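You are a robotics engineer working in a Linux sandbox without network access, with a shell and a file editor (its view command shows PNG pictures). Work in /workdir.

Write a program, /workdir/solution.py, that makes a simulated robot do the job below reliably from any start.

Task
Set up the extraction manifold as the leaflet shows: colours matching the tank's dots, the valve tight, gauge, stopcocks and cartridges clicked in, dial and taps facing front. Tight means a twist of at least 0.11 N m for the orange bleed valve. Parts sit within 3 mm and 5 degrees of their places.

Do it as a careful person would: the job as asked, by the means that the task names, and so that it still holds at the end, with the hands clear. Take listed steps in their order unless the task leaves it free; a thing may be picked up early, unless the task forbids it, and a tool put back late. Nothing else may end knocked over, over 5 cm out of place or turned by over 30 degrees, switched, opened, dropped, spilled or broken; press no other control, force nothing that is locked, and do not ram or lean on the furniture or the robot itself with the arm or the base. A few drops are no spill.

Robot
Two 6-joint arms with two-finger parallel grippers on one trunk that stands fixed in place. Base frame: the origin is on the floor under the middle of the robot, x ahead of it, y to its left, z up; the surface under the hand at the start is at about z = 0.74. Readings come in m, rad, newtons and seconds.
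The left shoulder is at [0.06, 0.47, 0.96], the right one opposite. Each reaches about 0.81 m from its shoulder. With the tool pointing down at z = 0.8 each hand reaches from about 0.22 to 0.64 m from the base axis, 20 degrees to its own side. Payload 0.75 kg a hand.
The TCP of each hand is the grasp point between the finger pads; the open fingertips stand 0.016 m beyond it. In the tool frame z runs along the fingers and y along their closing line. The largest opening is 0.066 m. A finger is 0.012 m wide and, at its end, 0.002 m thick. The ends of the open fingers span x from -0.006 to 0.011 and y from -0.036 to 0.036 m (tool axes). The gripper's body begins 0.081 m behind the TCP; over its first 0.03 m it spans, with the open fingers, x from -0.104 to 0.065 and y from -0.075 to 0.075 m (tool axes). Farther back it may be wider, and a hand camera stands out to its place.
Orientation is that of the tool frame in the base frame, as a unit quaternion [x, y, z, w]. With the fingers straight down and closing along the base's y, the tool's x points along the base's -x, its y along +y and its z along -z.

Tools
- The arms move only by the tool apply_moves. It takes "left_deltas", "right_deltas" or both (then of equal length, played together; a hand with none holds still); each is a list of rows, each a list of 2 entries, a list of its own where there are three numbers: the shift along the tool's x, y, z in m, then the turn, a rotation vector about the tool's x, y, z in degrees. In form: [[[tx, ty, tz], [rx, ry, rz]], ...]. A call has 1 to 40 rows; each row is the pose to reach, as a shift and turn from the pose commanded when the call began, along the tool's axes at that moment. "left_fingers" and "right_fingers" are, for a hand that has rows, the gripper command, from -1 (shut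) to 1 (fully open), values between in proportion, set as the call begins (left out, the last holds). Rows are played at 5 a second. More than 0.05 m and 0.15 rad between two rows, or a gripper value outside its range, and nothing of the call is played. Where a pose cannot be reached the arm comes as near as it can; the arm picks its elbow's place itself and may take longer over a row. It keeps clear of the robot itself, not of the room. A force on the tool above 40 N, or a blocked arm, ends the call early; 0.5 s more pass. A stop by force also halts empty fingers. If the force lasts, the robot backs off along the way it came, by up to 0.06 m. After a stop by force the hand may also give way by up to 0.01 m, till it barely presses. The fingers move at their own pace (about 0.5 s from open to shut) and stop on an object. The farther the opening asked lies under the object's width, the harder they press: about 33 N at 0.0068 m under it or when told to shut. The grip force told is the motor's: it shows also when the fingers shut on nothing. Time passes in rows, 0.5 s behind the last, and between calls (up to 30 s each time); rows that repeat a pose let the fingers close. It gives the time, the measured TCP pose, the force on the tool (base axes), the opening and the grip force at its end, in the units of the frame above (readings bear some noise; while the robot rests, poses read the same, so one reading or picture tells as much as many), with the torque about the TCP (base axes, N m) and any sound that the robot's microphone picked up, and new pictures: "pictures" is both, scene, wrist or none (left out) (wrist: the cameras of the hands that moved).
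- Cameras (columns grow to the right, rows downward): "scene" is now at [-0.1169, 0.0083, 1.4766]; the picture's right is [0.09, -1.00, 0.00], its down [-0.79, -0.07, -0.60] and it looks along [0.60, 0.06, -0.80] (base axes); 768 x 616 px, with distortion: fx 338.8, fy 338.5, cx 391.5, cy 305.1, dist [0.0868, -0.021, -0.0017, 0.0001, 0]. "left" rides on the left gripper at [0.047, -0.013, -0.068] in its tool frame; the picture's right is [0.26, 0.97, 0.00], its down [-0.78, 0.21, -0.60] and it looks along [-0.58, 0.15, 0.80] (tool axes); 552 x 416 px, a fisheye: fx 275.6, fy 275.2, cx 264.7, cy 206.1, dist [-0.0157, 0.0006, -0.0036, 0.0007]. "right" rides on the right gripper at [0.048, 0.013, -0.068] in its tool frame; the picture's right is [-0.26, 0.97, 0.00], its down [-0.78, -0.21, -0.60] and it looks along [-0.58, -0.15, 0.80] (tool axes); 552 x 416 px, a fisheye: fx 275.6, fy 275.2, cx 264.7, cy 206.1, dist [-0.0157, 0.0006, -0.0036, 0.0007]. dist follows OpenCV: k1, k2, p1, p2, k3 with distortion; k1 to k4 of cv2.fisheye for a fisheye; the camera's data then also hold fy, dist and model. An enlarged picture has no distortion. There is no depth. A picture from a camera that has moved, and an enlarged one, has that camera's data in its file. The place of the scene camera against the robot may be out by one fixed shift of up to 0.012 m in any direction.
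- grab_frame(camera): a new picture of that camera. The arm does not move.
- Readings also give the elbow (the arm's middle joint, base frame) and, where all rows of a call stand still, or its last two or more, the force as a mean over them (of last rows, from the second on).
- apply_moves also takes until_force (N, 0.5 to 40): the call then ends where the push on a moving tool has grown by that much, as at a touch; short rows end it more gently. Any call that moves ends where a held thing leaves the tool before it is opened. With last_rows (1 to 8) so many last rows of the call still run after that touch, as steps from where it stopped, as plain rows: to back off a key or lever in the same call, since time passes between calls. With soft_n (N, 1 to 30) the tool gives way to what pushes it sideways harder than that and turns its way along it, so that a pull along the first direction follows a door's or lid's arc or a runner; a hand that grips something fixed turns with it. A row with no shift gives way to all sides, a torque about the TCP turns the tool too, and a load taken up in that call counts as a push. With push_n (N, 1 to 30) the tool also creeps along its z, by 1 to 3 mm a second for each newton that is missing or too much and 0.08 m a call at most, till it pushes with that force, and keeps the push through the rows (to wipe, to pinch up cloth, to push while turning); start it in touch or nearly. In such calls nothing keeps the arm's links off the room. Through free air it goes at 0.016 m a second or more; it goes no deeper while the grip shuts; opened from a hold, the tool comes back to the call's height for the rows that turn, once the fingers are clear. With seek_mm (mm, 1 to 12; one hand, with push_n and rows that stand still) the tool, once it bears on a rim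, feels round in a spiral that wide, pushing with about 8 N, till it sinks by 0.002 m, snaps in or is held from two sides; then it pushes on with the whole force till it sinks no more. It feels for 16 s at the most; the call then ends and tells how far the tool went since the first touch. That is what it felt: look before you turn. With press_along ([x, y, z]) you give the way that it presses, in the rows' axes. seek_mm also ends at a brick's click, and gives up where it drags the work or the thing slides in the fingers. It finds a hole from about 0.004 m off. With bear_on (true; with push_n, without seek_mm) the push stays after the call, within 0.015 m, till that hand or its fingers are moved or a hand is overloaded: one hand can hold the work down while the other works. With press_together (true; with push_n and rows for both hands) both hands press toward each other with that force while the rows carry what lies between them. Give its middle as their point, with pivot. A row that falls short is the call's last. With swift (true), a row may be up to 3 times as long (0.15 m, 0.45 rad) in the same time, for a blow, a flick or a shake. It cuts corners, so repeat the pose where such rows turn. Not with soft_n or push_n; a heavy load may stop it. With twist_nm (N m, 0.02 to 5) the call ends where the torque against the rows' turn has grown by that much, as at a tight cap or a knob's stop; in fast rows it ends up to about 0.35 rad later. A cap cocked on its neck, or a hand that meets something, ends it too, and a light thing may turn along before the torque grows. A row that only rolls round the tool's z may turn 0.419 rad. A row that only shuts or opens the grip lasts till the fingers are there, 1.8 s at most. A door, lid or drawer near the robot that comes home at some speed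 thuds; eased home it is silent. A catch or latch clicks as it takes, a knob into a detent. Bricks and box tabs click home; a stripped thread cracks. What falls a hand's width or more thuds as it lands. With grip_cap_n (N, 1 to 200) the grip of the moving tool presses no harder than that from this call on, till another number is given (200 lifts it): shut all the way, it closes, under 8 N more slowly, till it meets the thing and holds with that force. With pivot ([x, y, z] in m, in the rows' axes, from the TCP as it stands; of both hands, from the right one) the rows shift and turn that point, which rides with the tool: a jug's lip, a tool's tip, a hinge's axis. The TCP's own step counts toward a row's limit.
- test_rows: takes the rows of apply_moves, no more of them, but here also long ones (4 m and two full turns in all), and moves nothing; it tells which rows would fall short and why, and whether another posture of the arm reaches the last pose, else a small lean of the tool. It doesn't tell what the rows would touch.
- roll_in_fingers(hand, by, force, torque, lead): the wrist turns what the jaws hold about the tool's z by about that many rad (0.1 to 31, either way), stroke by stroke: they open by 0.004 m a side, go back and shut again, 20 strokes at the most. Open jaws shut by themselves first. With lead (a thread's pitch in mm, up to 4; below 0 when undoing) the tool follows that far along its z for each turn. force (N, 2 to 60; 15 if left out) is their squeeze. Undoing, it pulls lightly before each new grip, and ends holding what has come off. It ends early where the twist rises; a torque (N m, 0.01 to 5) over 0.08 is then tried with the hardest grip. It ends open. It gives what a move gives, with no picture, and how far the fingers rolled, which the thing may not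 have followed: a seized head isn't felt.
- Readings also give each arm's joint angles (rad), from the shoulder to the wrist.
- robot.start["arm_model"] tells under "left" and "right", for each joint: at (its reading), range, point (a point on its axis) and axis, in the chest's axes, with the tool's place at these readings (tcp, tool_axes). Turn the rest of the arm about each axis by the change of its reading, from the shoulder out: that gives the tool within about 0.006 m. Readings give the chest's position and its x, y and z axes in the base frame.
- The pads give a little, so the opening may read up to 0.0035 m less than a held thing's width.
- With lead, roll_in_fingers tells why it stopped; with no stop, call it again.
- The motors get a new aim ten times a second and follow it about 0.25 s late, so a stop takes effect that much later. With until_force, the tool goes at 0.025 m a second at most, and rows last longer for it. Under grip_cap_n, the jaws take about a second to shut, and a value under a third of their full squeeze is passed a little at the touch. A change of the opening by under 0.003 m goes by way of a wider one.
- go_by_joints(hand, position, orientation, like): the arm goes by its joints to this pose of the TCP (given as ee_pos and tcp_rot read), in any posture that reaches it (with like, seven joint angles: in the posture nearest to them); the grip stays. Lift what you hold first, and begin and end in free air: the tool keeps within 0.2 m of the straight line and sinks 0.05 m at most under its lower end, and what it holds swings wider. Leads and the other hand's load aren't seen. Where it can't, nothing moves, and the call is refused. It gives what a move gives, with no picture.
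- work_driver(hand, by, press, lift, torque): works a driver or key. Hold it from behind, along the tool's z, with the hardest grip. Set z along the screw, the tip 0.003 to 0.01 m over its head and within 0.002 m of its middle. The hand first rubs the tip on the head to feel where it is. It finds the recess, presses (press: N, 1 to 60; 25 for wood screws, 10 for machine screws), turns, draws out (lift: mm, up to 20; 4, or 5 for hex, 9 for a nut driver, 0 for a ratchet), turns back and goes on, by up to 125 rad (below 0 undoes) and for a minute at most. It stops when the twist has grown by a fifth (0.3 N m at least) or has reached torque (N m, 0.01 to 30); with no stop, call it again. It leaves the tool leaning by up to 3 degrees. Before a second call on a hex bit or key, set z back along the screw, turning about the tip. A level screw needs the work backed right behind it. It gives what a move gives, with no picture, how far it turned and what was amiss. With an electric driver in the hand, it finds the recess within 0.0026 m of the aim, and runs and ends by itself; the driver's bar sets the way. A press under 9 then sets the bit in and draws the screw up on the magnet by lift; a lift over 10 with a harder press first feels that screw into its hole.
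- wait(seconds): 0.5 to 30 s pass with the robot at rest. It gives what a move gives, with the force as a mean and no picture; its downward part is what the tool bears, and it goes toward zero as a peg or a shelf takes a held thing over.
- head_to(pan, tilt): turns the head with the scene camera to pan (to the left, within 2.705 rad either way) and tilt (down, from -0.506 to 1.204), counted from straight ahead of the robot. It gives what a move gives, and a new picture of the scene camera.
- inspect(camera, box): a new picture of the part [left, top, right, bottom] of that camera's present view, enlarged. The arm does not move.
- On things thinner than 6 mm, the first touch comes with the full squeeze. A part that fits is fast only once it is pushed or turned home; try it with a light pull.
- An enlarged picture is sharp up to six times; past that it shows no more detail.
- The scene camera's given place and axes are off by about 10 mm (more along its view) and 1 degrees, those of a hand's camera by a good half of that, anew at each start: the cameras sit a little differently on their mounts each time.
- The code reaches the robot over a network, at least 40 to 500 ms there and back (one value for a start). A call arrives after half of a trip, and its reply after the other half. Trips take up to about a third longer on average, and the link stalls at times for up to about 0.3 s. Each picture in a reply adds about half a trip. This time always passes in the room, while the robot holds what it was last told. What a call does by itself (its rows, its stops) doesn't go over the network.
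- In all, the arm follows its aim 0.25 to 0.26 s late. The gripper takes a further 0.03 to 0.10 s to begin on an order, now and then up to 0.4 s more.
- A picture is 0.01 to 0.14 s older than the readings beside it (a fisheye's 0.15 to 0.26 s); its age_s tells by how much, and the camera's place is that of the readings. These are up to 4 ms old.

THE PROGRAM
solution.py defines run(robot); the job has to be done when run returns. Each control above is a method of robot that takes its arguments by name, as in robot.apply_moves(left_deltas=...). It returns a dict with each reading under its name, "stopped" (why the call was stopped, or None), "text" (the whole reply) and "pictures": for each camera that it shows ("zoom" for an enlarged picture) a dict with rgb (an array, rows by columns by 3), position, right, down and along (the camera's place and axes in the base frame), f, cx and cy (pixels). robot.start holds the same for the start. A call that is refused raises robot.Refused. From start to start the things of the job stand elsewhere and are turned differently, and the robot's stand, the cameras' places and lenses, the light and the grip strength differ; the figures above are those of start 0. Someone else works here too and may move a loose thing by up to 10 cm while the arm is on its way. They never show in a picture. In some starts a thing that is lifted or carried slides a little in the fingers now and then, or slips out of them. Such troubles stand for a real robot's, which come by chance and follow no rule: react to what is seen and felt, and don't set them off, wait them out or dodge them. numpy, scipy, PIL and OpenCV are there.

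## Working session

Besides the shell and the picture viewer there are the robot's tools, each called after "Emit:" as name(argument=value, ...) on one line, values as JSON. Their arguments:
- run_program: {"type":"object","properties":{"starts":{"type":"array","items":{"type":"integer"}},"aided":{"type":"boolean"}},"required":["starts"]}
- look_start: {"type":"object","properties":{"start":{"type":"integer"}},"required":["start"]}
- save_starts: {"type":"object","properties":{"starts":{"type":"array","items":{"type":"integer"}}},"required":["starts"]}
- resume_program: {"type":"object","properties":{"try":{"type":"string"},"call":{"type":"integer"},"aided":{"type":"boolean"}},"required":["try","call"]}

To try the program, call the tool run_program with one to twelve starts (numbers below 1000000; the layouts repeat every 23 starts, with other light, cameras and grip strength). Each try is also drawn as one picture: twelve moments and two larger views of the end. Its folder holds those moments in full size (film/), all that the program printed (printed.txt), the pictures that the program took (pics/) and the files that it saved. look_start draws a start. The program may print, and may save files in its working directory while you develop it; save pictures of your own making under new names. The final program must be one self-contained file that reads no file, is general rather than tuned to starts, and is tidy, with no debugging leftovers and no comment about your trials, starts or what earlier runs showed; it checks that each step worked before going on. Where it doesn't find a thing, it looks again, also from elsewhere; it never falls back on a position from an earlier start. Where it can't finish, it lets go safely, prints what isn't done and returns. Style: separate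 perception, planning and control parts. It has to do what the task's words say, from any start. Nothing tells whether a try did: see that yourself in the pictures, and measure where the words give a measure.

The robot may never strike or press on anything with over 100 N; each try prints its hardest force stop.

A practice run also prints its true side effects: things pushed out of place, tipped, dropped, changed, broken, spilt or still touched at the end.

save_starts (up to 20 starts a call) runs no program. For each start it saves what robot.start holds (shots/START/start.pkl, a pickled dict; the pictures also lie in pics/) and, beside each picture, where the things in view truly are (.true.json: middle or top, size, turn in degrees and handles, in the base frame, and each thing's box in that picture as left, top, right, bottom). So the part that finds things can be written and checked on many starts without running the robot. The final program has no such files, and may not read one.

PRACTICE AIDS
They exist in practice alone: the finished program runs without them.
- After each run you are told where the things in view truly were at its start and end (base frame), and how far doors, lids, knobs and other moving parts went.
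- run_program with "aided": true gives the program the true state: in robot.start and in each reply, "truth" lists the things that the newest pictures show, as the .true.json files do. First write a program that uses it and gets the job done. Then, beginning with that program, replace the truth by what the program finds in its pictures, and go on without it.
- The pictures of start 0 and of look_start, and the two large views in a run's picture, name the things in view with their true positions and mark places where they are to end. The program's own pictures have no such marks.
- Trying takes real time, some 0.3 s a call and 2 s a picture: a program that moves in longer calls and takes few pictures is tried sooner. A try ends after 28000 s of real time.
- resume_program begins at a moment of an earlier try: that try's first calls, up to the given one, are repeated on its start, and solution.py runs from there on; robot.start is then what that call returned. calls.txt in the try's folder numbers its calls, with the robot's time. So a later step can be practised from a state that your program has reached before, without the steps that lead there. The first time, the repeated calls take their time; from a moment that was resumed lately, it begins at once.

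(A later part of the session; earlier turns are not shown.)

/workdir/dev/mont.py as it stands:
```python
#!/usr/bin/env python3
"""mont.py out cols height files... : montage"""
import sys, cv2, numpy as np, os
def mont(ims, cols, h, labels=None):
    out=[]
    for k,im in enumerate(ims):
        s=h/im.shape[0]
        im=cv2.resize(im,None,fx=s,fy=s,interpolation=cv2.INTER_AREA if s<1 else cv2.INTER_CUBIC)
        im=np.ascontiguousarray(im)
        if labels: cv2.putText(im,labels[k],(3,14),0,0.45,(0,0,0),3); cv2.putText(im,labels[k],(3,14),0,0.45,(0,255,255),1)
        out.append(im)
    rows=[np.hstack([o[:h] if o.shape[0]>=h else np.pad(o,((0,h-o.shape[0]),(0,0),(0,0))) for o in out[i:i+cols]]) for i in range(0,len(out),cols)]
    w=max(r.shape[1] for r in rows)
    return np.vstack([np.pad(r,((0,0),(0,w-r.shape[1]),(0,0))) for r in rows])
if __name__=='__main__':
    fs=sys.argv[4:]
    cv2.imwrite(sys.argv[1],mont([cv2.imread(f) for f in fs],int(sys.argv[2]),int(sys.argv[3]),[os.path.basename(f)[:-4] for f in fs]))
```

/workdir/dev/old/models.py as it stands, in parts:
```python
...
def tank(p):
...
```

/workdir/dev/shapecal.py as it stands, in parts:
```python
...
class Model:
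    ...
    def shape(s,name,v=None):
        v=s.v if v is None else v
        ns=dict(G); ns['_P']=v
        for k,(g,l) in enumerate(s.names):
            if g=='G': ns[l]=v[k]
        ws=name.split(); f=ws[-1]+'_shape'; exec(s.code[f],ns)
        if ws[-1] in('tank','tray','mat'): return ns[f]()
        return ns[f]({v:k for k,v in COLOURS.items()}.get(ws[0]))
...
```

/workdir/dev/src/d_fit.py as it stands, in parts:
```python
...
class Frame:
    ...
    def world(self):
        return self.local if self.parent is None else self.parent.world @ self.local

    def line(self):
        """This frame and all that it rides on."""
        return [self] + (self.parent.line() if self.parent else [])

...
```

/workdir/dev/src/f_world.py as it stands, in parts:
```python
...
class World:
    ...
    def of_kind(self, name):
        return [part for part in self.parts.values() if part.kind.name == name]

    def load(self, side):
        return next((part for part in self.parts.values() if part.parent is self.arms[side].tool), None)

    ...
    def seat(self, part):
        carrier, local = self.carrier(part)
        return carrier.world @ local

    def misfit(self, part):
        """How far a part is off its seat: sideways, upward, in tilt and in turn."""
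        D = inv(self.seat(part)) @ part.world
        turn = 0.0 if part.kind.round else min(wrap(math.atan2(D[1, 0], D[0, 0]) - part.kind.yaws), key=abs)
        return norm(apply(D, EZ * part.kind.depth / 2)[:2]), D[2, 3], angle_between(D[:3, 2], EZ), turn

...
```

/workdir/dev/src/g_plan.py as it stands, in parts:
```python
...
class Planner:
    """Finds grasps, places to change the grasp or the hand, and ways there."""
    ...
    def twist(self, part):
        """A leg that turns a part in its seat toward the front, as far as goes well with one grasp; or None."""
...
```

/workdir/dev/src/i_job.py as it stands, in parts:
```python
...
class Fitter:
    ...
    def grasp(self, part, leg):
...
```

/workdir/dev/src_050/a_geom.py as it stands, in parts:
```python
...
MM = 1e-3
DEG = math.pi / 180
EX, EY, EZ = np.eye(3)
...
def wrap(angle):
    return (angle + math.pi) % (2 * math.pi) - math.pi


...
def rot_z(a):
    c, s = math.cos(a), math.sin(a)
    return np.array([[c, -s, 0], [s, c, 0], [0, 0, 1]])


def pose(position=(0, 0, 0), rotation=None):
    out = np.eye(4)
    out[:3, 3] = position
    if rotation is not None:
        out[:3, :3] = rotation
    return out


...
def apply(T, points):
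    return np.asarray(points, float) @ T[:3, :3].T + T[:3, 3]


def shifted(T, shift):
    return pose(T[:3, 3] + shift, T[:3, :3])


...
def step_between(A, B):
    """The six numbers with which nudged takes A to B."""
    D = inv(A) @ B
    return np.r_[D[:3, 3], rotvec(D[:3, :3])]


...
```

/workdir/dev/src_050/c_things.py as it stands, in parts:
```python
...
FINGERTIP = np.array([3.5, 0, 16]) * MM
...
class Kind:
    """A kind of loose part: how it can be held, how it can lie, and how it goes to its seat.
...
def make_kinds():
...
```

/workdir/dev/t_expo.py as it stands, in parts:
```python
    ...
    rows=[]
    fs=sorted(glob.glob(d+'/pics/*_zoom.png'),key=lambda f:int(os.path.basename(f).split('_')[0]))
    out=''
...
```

View /tmp/m.png

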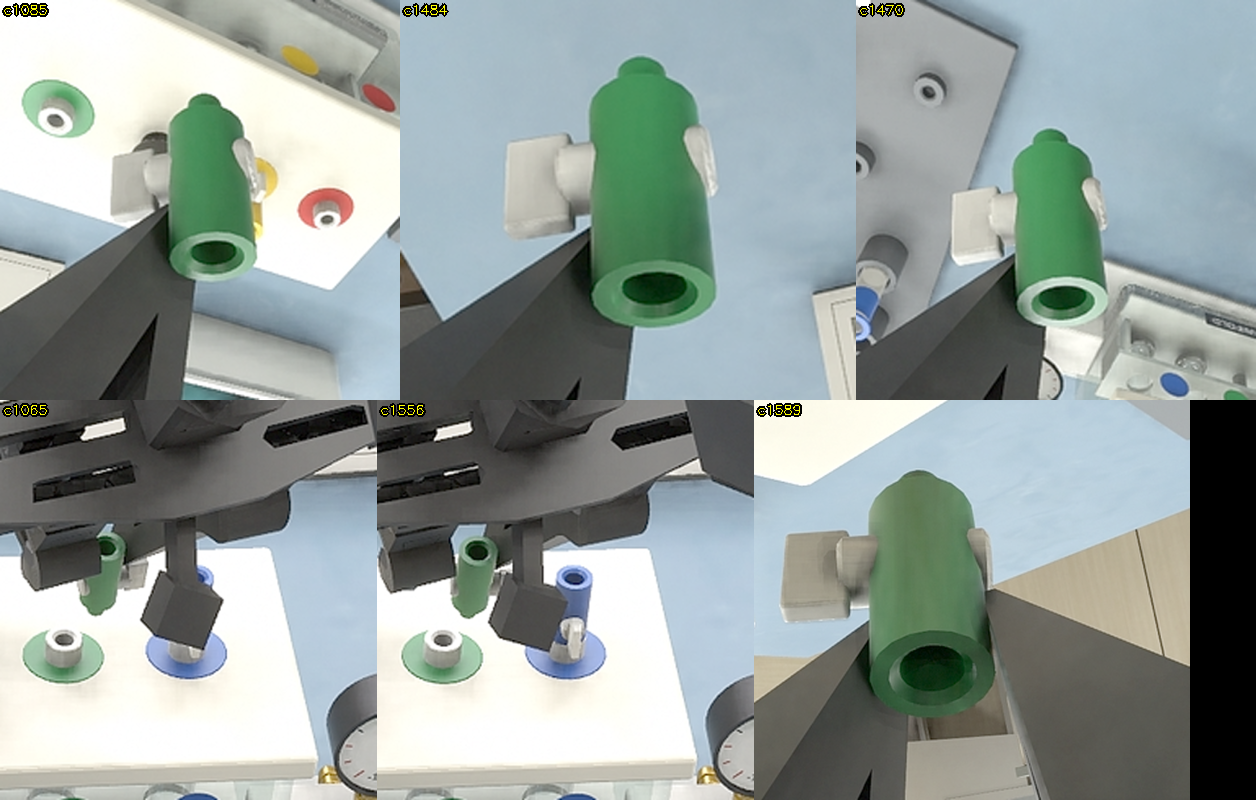

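```bash
cd /workdir; cat > dev/ph <<'E'
#!/usr/bin/env python3
# ph RUN from to cols height : montage of hand pictures only
import sys,glob,json,os
d='/workdir/runs/%s/pics/'%sys.argv[1]; a,b=int(sys.argv[2]),int(sys.argv[3])
fs=[f for f in sorted(glob.glob(d+'*_zoom.png'),key=lambda f:int(os.path.basename(f).split('_')[0])) if a<=int(os.path.basename(f).split('_')[0])<=b and json.load(open(f[:-3]+'json'))['position'][2]<1.3]
os.system('python3 /workdir/dev/mont.py %s %s %s '%(sys.argv[6] if len(sys.argv)>6 else '/tmp/m.png',sys.argv[4],sys.argv[5])+' '.join(fs))
E
chmod +x dev/ph; dev/ph 050_start104 770 1060 11 170; for k in 97 109 104 83; do echo $k $(ls runs/050_start$k/pics | grep png | sort -n | sed 's/_zoom.png//' | awk '{n=$1+0; if(n-p==1)c++; else {if(c>=3) printf " %d",s; c=0; s=n}; p=n}'); done
```

```text
97 11 17 440
109 11 841 1076 1090
104 11 20 25 346 880 912 946
83 11 18 123 128 528 740 801 854 1107 1123 1138 1153 1227 1297 1312
```

View /tmp/m.png

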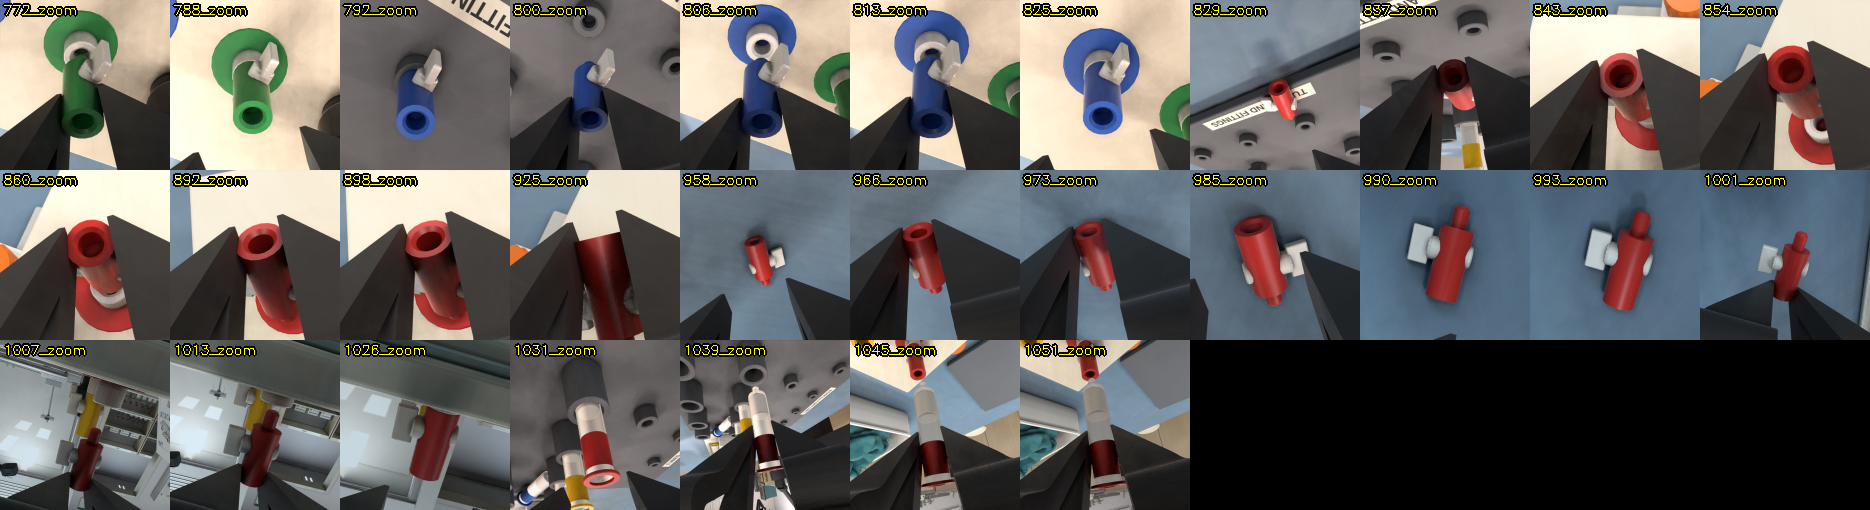

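```bash
cd /workdir; python3 - <<'E'
import glob,json,os,shutil
out=[]
def pics(k): 
    d='/workdir/runs/050_start%d/pics/'%k
    return [(int(os.path.basename(f).split('_')[0]),f) for f in sorted(glob.glob(d+'*_zoom.png'),key=lambda f:int(os.path.basename(f).split('_')[0]))]
for k,n,before,after in ((97,440,2,0),(97,447,3,2),(109,1076,2,0),(109,1090,2,0),(109,1099,0,1),(109,841,2,2),(104,346,1,0),(104,353,2,1),(83,123,5,0),(83,528,2,0),(83,740,2,0),(83,801,4,1),(83,854,2,0)):
    p=pics(k); i=next(j for j,(m,f) in enumerate(p) if m>=n)
    for m,f in p[i-before:i+after]:
        g='/tmp/%d_%d.png'%(k,m); shutil.copy(f,g); out.append(g)
os.system('python3 dev/mont.py /tmp/m.png 9 200 '+' '.join(out))
E
```

```text
(no output)
```

View /tmp/m.png

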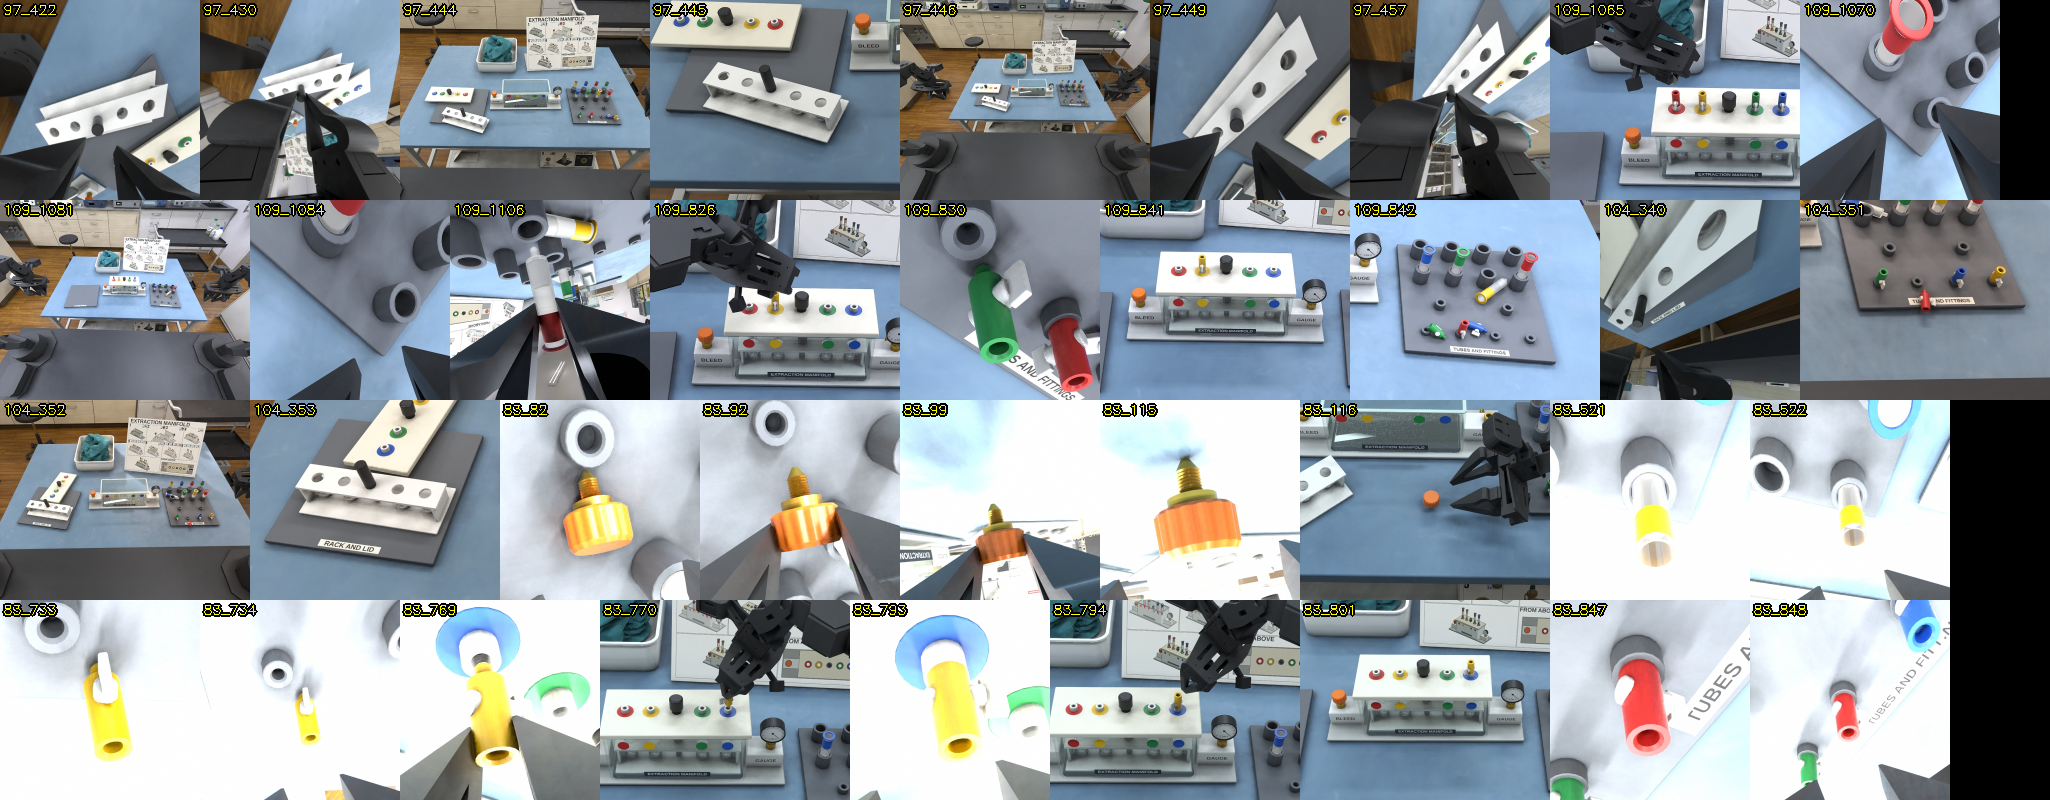

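```bash
cd /workdir; grep -n "VAGUE\|^PAINTS\|UNKNOWN," dev/src/b_solid.py; sed -n 318,430p dev/src/d_fit.py; cat dev/t_plan.py dev/tp; ls mosaics | grep world | tr '\n' ' '
```

```text
6:PAINTS = np.arange(17)
7:(UNKNOWN, RED, YELLOW, GREEN, BLUE, ORANGE, LIT_ORANGE, BRASS, WHITE, BLACK, GLOSSY, GREY, MINT, TABLE, HOLE, GLASS,
10:VAGUE = (UNKNOWN, HOLE)
        way = self.normals if way is None else np.broadcast_to(way, self.normals.shape)
        pull = np.column_stack([way, -(way * p[:, :2]).sum(1) / p[:, 2]])
        pull = (pull * self.view.f / p[:, 2:]) @ C[:3, :3].T
        columns = []
        for frame in frames:
            T = frame.world
            sign = np.array([t.rides_on(frame) for t in self.targets], float)[self.owner] - self.view.camera.rides_on(frame)
            own = pull @ T[:3, :3]
            columns.append(sign[:, None] * np.hstack([own, np.cross(apply(inv(T), self.points), own)]) @ frame.gain())
        return np.hstack(columns)


class Fit:
    """Moves the unsure frames until the shapes' edges lie on the edges in the pictures. Ends with keep or undo.

    A sighting is a view and the things to trace in it; any of the things given besides may hide them.
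    """

    ALIKE = 5.0

    def __init__(self, belief, sightings, things):
        self.belief, self.sightings, self.things = belief, sightings, things
        carriers = {f for view, targets in sightings for end in [view.camera] + targets for f in end.line()}
        self.frames = [f for f in belief.frames if f in carriers]
        self.before = self.after = [f.state for f in self.frames]
        rows = belief.rows(self.frames)
        self.cov = belief.cov[np.ix_(rows, rows)]
        self.prior = self.info = np.linalg.inv(self.cov)
        self.step, self.edges = np.zeros(len(rows)), []

    def _trace(self, spacing):
        return [e for e in (Edges(view, targets, self.things, spacing) for view, targets in self.sightings) if len(e) > 3]

    def _nudge(self, step):
        self.step = self.step + step
        for frame, own in zip(self.frames, step.reshape(-1, 6)):
            frame.nudge(own)
        self.after = [f.state for f in self.frames]

    def hunt(self, tries=1000):
        """A rough search through all that the belief allows, for when the edges may be far off."""
        edges = self._trace(14)
        if not edges:
            return self
        root = np.linalg.cholesky(self.cov)
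        slopes = [np.stack([e.slopes(self.frames, way) for way in np.eye(2)], 1) @ root for e in edges]
        flat = np.concatenate(slopes).reshape(-1, len(root))
        sizes, ways = np.linalg.eigh(flat.T @ flat / len(flat))
        ways = ways[:, sizes > min(0.25, 0.5 * sizes[-1])]
        slopes = [s @ ways for s in slopes]
        ranges = [math.sqrt(np.median((s ** 2).sum((1, 2)))) for s in slopes]
        rng, best, width = np.random.default_rng(0), np.zeros((1, ways.shape[1])), 1.0
        while width * max(ranges) > 5:
            draws = best[rng.integers(len(best), size=tries)] + width * rng.normal(size=(tries, best.shape[1]))
            draws = np.vstack([best, draws])
            score = -0.0015 * len(flat) * (draws ** 2).sum(1)
            for e, s, r in zip(edges, slopes, ranges):
                places = e.pixels + (draws @ s.reshape(-1, best.shape[1]).T).reshape(len(draws), -1, 2)
                score = score + e.likeness(places, max(3.0, 0.3 * width * r))
            best = draws[np.argsort(-score)[:12]]
            width, tries = width * 0.55, 400
        self._nudge(root @ ways @ best[0])
        return self

    def run(self, reaches=(14, 9, 5, 4)):
        """One round for each reach: how many pixels an edge may lie from where it is expected."""
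        for reach in reaches:
            self.edges = self._trace(9)
            if self.edges:
                self._round(reach)
        return self

    def _round(self, reach):
        for e in self.edges:
            e.search(reach)
        J = np.vstack([e.slopes(self.frames) for e in self.edges])
        offsets, worth, scale = (np.concatenate([getattr(e, n) for e in self.edges]) for n in ('offsets', 'worth', 'scale'))
        noise = np.hypot(max(0.45, reach / 20), 0.1 * MM * scale)
        step = np.zeros(len(self.step))
        for share in (0.6, 0.4, 0.25, 0.15, 0.1, 0.05, 0, 0):
            width = np.hypot(share * reach, 1.5 * noise)
            near = worth * np.exp(-0.5 * ((offsets - (J @ step)[:, None]) / width[:, None]) ** 2)
            total = near.sum(1)
            weight = total / (total + 0.12) / (self.ALIKE * (noise ** 2 + (0.2 * share * reach) ** 2))
            aim = (near * offsets).sum(1) / (total + 1e-12)
            self.info = self.prior + J.T @ (J * weight[:, None])
            step = np.linalg.solve(self.info, J.T @ (weight * aim) - self.prior @ self.step)
        self._nudge(step)
        for e, t in zip(self.edges, np.split(total, np.cumsum([len(e) for e in self.edges])[:-1])):
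            e.matched = t > 0.12

    def support(self, thing):
        """The share of the thing's edge points that were found, and their number. Those in the hand's shade may lack."""
        found = [e.matched[(e.owner == e.targets.index(thing)) & (e.matched | ~e.shaded)]
                 for e in self.edges if thing in e.targets]
        found = np.concatenate(found) if found else np.zeros(0)
        return float(found.sum() / max(len(found), 1)), len(found)

    def surprise(self):
        """By how many deviations the frames had to move."""
        return math.sqrt(self.step @ self.prior @ self.step)

    def keep(self):
        for frame, state in zip(self.frames, self.after):
            frame.state = state
        self.belief.learn(self.frames, self.step, np.linalg.inv(self.info))

    def undo(self):
        for frame, state in zip(self.frames, self.before):
            frame.state = state
"""Offline: plan the whole job on the saved worlds, assuming each leg works."""
import sys; sys.path.insert(0,'/workdir/dev')
from fake import *
import fake
TANK={0:(.485,.06),1:(.535,-.09),3:(.485,-.09),6:(.485,.06)}
for arg in sys.argv[1:]:
    k,*xy=arg.split(','); k=int(k)
    w=pickle.load(open('/workdir/mosaics/world%d.pkl'%k,'rb')); kinds=make_kinds()
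    for (kk,c),p in w.parts.items(): p.kind=kinds[kk]; p.shape=p.kind.shape(c)
    truth=json.load(open(glob.glob('/workdir/shots/%d/pics/*scene*.true.json'%k)[0])); truth=truth if isinstance(truth,list) else truth['things']
    off=np.mean([np.array(t['centre'])-part_of(w,t['name']).middle() for t in truth if 'collection' in t['name']],0)*[1,1,0]
    if xy: off=np.r_[np.array(xy,float)-w.tank.world[:2,3],0]
    for t in [w.tank,w.tray,w.mat,*w.parts.values()]: t.state=shifted(t.state,off)
    pl=Planner(w); print('layout',k,w.tank.world[:2,3].round(3)); t0=time.process_time()
    for name in os.environ.get('ORDER',' '.join(Job.ORDER)).split():
        line=[]
        for p in pl.order(w.of_kind(name)):
            s=p.name.split()[0][0] if p.colour else ''
            for _ in range(5):
                l=pl.leg(p)
                if l is None: s+=' NONE'; break
                a=w.arms[l.side]; e=lambda T,r:min(a.angles_for(T)[2],a.angles_for(shifted(T,EZ*r))[2]); T=l.spot.place@l.grasp
                s+=' %s%.0f/%.1f/%.1f'%(l.side[0].upper(),angle_between(T[:3,2],-EZ)/DEG,e(p.world@l.grasp,.04),e(T,p.kind.rise if l.spot.final else .04))+('v%.0f'%(l.spot.drop/MM) if l.spot.drop else ''); s+='' if l.spot.final else 'S' if l.spot.carrier else 'T%.0f'%(angle_between(l.spot.place[:3,2],EZ)/DEG); p.state=l.spot.place
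                if l.spot.final: s+='ASKEW%.0f'%(step_between(w.seat(p),l.spot.place)[5]/DEG) if l.spot.cost else ''; break
            p.state=w.seat(p); p.seated=True; line.append(s)
            if name=='valve':
                side,arc=pl.swing(p,34*MM); line.append('swing %d lean %.0f elbow %.2f'%(len(arc),angle_between(arc[0][:3,2],-EZ)/DEG,w.arms[side].angles_for(pose(p.world[:3,3])@arc)[:,2].min()))
        print('  ',name[:5],' |'.join(line),flush=True)
    line=[]
    for p in w.of_kind('cartridge'): p.parent=w.carrier(p)[0]; p.state=w.carrier(p)[1]
    for p in w.of_kind('stopcock'):
        l=pl.twist(p)
        if l is None: line.append('NONE'); continue
        T=p.world@l.grasp; R=l.grasp[:3,:3]
        line.append('%s h%.0f %.0f@%.0f g%.1f c%.1f'%(l.side[0].upper(),apply(l.grasp,FINGERTIP-EZ*Kind.DEPTH)[2]/MM,math.atan2(-R[2,0],-R[2,2])/DEG,math.atan2(T[1,1],T[0,1])/DEG-90,(l.taking.opening-l.width)/2/MM,l.taking.cost))
    print('   repair',' |'.join(line))
    print('   %.0fs'%(time.process_time()-t0))
#!/bin/bash
cd /workdir; export OPENBLAS_NUM_THREADS=1
python dev/t_plan.py $1 > /tmp/a.txt 2>&1 & python dev/t_plan.py $2 > /tmp/b.txt 2>&1; wait; cat /tmp/a.txt /tmp/b.txt | tr -d '\n' | sed 's/layout/\nlayout/g; s/   / ; /g'
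world0.pkl world1.pkl world10.pkl world11.pkl world2.pkl world3.pkl world4.pkl world5.pkl world6.pkl world7.pkl world8.pkl world9.pkl 
```

```bash
cd /workdir; export OPENBLAS_NUM_THREADS=1; cat > dev/t_twist.py <<'E'
import sys; sys.path.insert(0,'/workdir/dev')
from fake import *
def show(p,l):
    if l is None: return 'NONE'
    T=p.world@l.grasp; R=l.grasp[:3,:3]
    return '%s h%.0f %.0f@%.0f(%.0f) by%.0f g%.1f c%.1f'%(l.side[0].upper(),apply(l.grasp,FINGERTIP-EZ*Kind.DEPTH)[2]/MM,math.atan2(-R[2,0],-R[2,2])/DEG,wrap(math.atan2(T[1,1],T[0,1])-90*DEG)/DEG,wrap(math.atan2(R[1,1],R[0,1])-90*DEG)/DEG,step_between(p.world,l.spot.place)[5]/DEG,(l.taking.opening-l.width)/2/MM,l.taking.cost)
kinds=make_kinds()
for xy in [(.585,-.04),(.585,.01),(.535,.11),(.535,-.09),(.485,.06),(.485,-.09)]:
    w=pickle.load(open('/workdir/mosaics/world4.pkl','rb'))
    for (kk,c),p in w.parts.items(): p.kind=kinds[kk]; p.shape=p.kind.shape(c); p.shunned=[]; p.popped=False
    off=np.r_[np.array(xy,float)-w.tank.world[:2,3],0]
    for t in [w.tank,w.tray,w.mat,*w.parts.values()]: t.state=shifted(t.state,off)
    pl=Planner(w); print(xy)
    for n in ('valve','gauge','rack','tube'):
        for p in w.of_kind(n): p.state=w.seat(p)
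    p=w.parts['rack',None]; print('   rack',show(p,pl.twist(p)))
    for n in ('lid','stopcock'):
        for p in w.of_kind(n): p.state=w.seat(p)
    for p in w.of_kind('stopcock'):
        for yaw in (90,-90):
            p.state=w.seat(p)@pose(rotation=rot_z(yaw*DEG)); line=[]
            while abs(w.misfit(p)[3])>.01:
                l=pl.twist(p); line.append(show(p,l))
                if not l: break
                p.state=l.spot.place
            if xy[0]>.58 or 'NONE' in line: print('   ',p.name[0],yaw,' | '.join(line))
        p.state=w.seat(p)
E
python3 dev/t_twist.py
```

```text
(0.585, -0.04)
   rack R h81 35@30(30) by0 g4.0 c0.4
    r 90 L h27 40@-30(-120) by-30 g7.0 c0.0 | L h29 40@-30(-90) by-30 g7.0 c0.0 | L h25 40@-15(-45) by-30 g7.0 c0.0
    r -90 L h25 40@-45(45) by30 g7.0 c0.0 | L h25 40@-60(0) by30 g7.0 c0.0 | L h25 40@-60(-30) by30 g7.0 c0.0
    y 90 R h28 50@60(-30) by-15 g7.0 c0.0 | R h28 50@60(-15) by-15 g7.0 c0.0 | R h28 50@60(0) by-15 g7.0 c0.0 | R h28 50@60(15) by-15 g7.0 c0.0 | R h28 50@60(30) by-15 g7.0 c0.0 | R h28 50@60(45) by-15 g7.0 c0.0
    y -90 R h28 50@45(135) by15 g7.0 c0.0 | L h25 50@-30(45) by15 g4.0 c0.2 | L h25 50@-30(30) by15 g4.0 c0.2 | L h25 50@-30(15) by15 g4.0 c0.2 | R h28 50@30(60) by15 g7.0 c0.0 | R h28 50@45(60) by15 g7.0 c0.0
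    g 90 R h25 30@45(-45) by-30 g7.0 c0.0 | R h25 40@60(0) by-30 g7.0 c0.0 | R h25 40@60(30) by-30 g7.0 c0.0
    g -90 R h27 40@30(120) by45 g7.0 c0.0 | R h25 40@-0(45) by45 g7.0 c0.0
    b 90 R h25 30@60(-30) by-45 g7.0 c0.0 | R h25 30@60(15) by-45 g7.0 c0.0
    b -90 R h28 30@15(105) by45 g7.0 c0.0 | R h25 30@-0(45) by45 g7.0 c0.0
(0.585, 0.01)
   rack L h81 40@-15(-15) by0 g7.0 c0.5
    r 90 L h28 30@-15(-105) by-45 g7.0 c0.0 | L h25 40@-0(-45) by-30 g7.0 c0.0 | L h25 30@-30(-45) by-15 g7.0 c0.0
    r -90 L h25 30@-60(30) by45 g7.0 c0.0 | L h25 30@-60(-15) by45 g7.0 c0.0
    y 90 L h27 40@-30(-120) by-30 g7.0 c0.0 | L h29 40@-30(-90) by-30 g7.0 c0.0 | L h25 40@-15(-45) by-30 g7.0 c0.0
    y -90 L h25 40@-60(30) by30 g7.0 c0.0 | L h25 40@-60(0) by30 g7.0 c0.0 | L h25 40@-60(-30) by30 g7.0 c0.0
    g 90 R h25 40@60(-30) by-45 g7.0 c0.0 | R h25 40@60(15) by-45 g7.0 c0.0
    g -90 R h27 40@30(120) by30 g7.0 c0.0 | R h29 40@30(90) by30 g7.0 c0.0 | R h27 40@30(60) by30 g7.0 c0.0
    b 90 R h25 40@60(-30) by-30 g7.0 c0.0 | R h25 40@60(0) by-30 g7.0 c0.0 | R h25 40@60(30) by-30 g7.0 c0.0
    b -90 R h27 40@30(120) by45 g7.0 c0.0 | R h25 40@-0(45) by45 g7.0 c0.0
(0.535, 0.11)
   rack L h76 20@-30(-30) by0 g7.0 c0.0
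(0.535, -0.09)
   rack R h76 20@45(45) by0 g7.0 c0.0
(0.485, 0.06)
   rack L h76 20@-45(-45) by0 g7.0 c0.0
(0.485, -0.09)
   rack R h76 20@45(45) by0 g7.0 c0.0
```

```bash
cd /workdir && wc -l solution.py dev/src/*.py && cmp solution.py dev/solution_050.py && diff -r dev/src dev/src_050 && echo same
```

```text
  2706 solution.py
   182 dev/src/a_geom.py
   149 dev/src/b_solid.py
   235 dev/src/c_things.py
   427 dev/src/d_fit.py
   109 dev/src/d_search.py
    72 dev/src/e1_arm.py
    39 dev/src/e2_eyes.py
   236 dev/src/f_world.py
   199 dev/src/f_zfind.py
   346 dev/src/g_plan.py
   187 dev/src/h_hand.py
   525 dev/src/i_job.py
  5412 total
same
```

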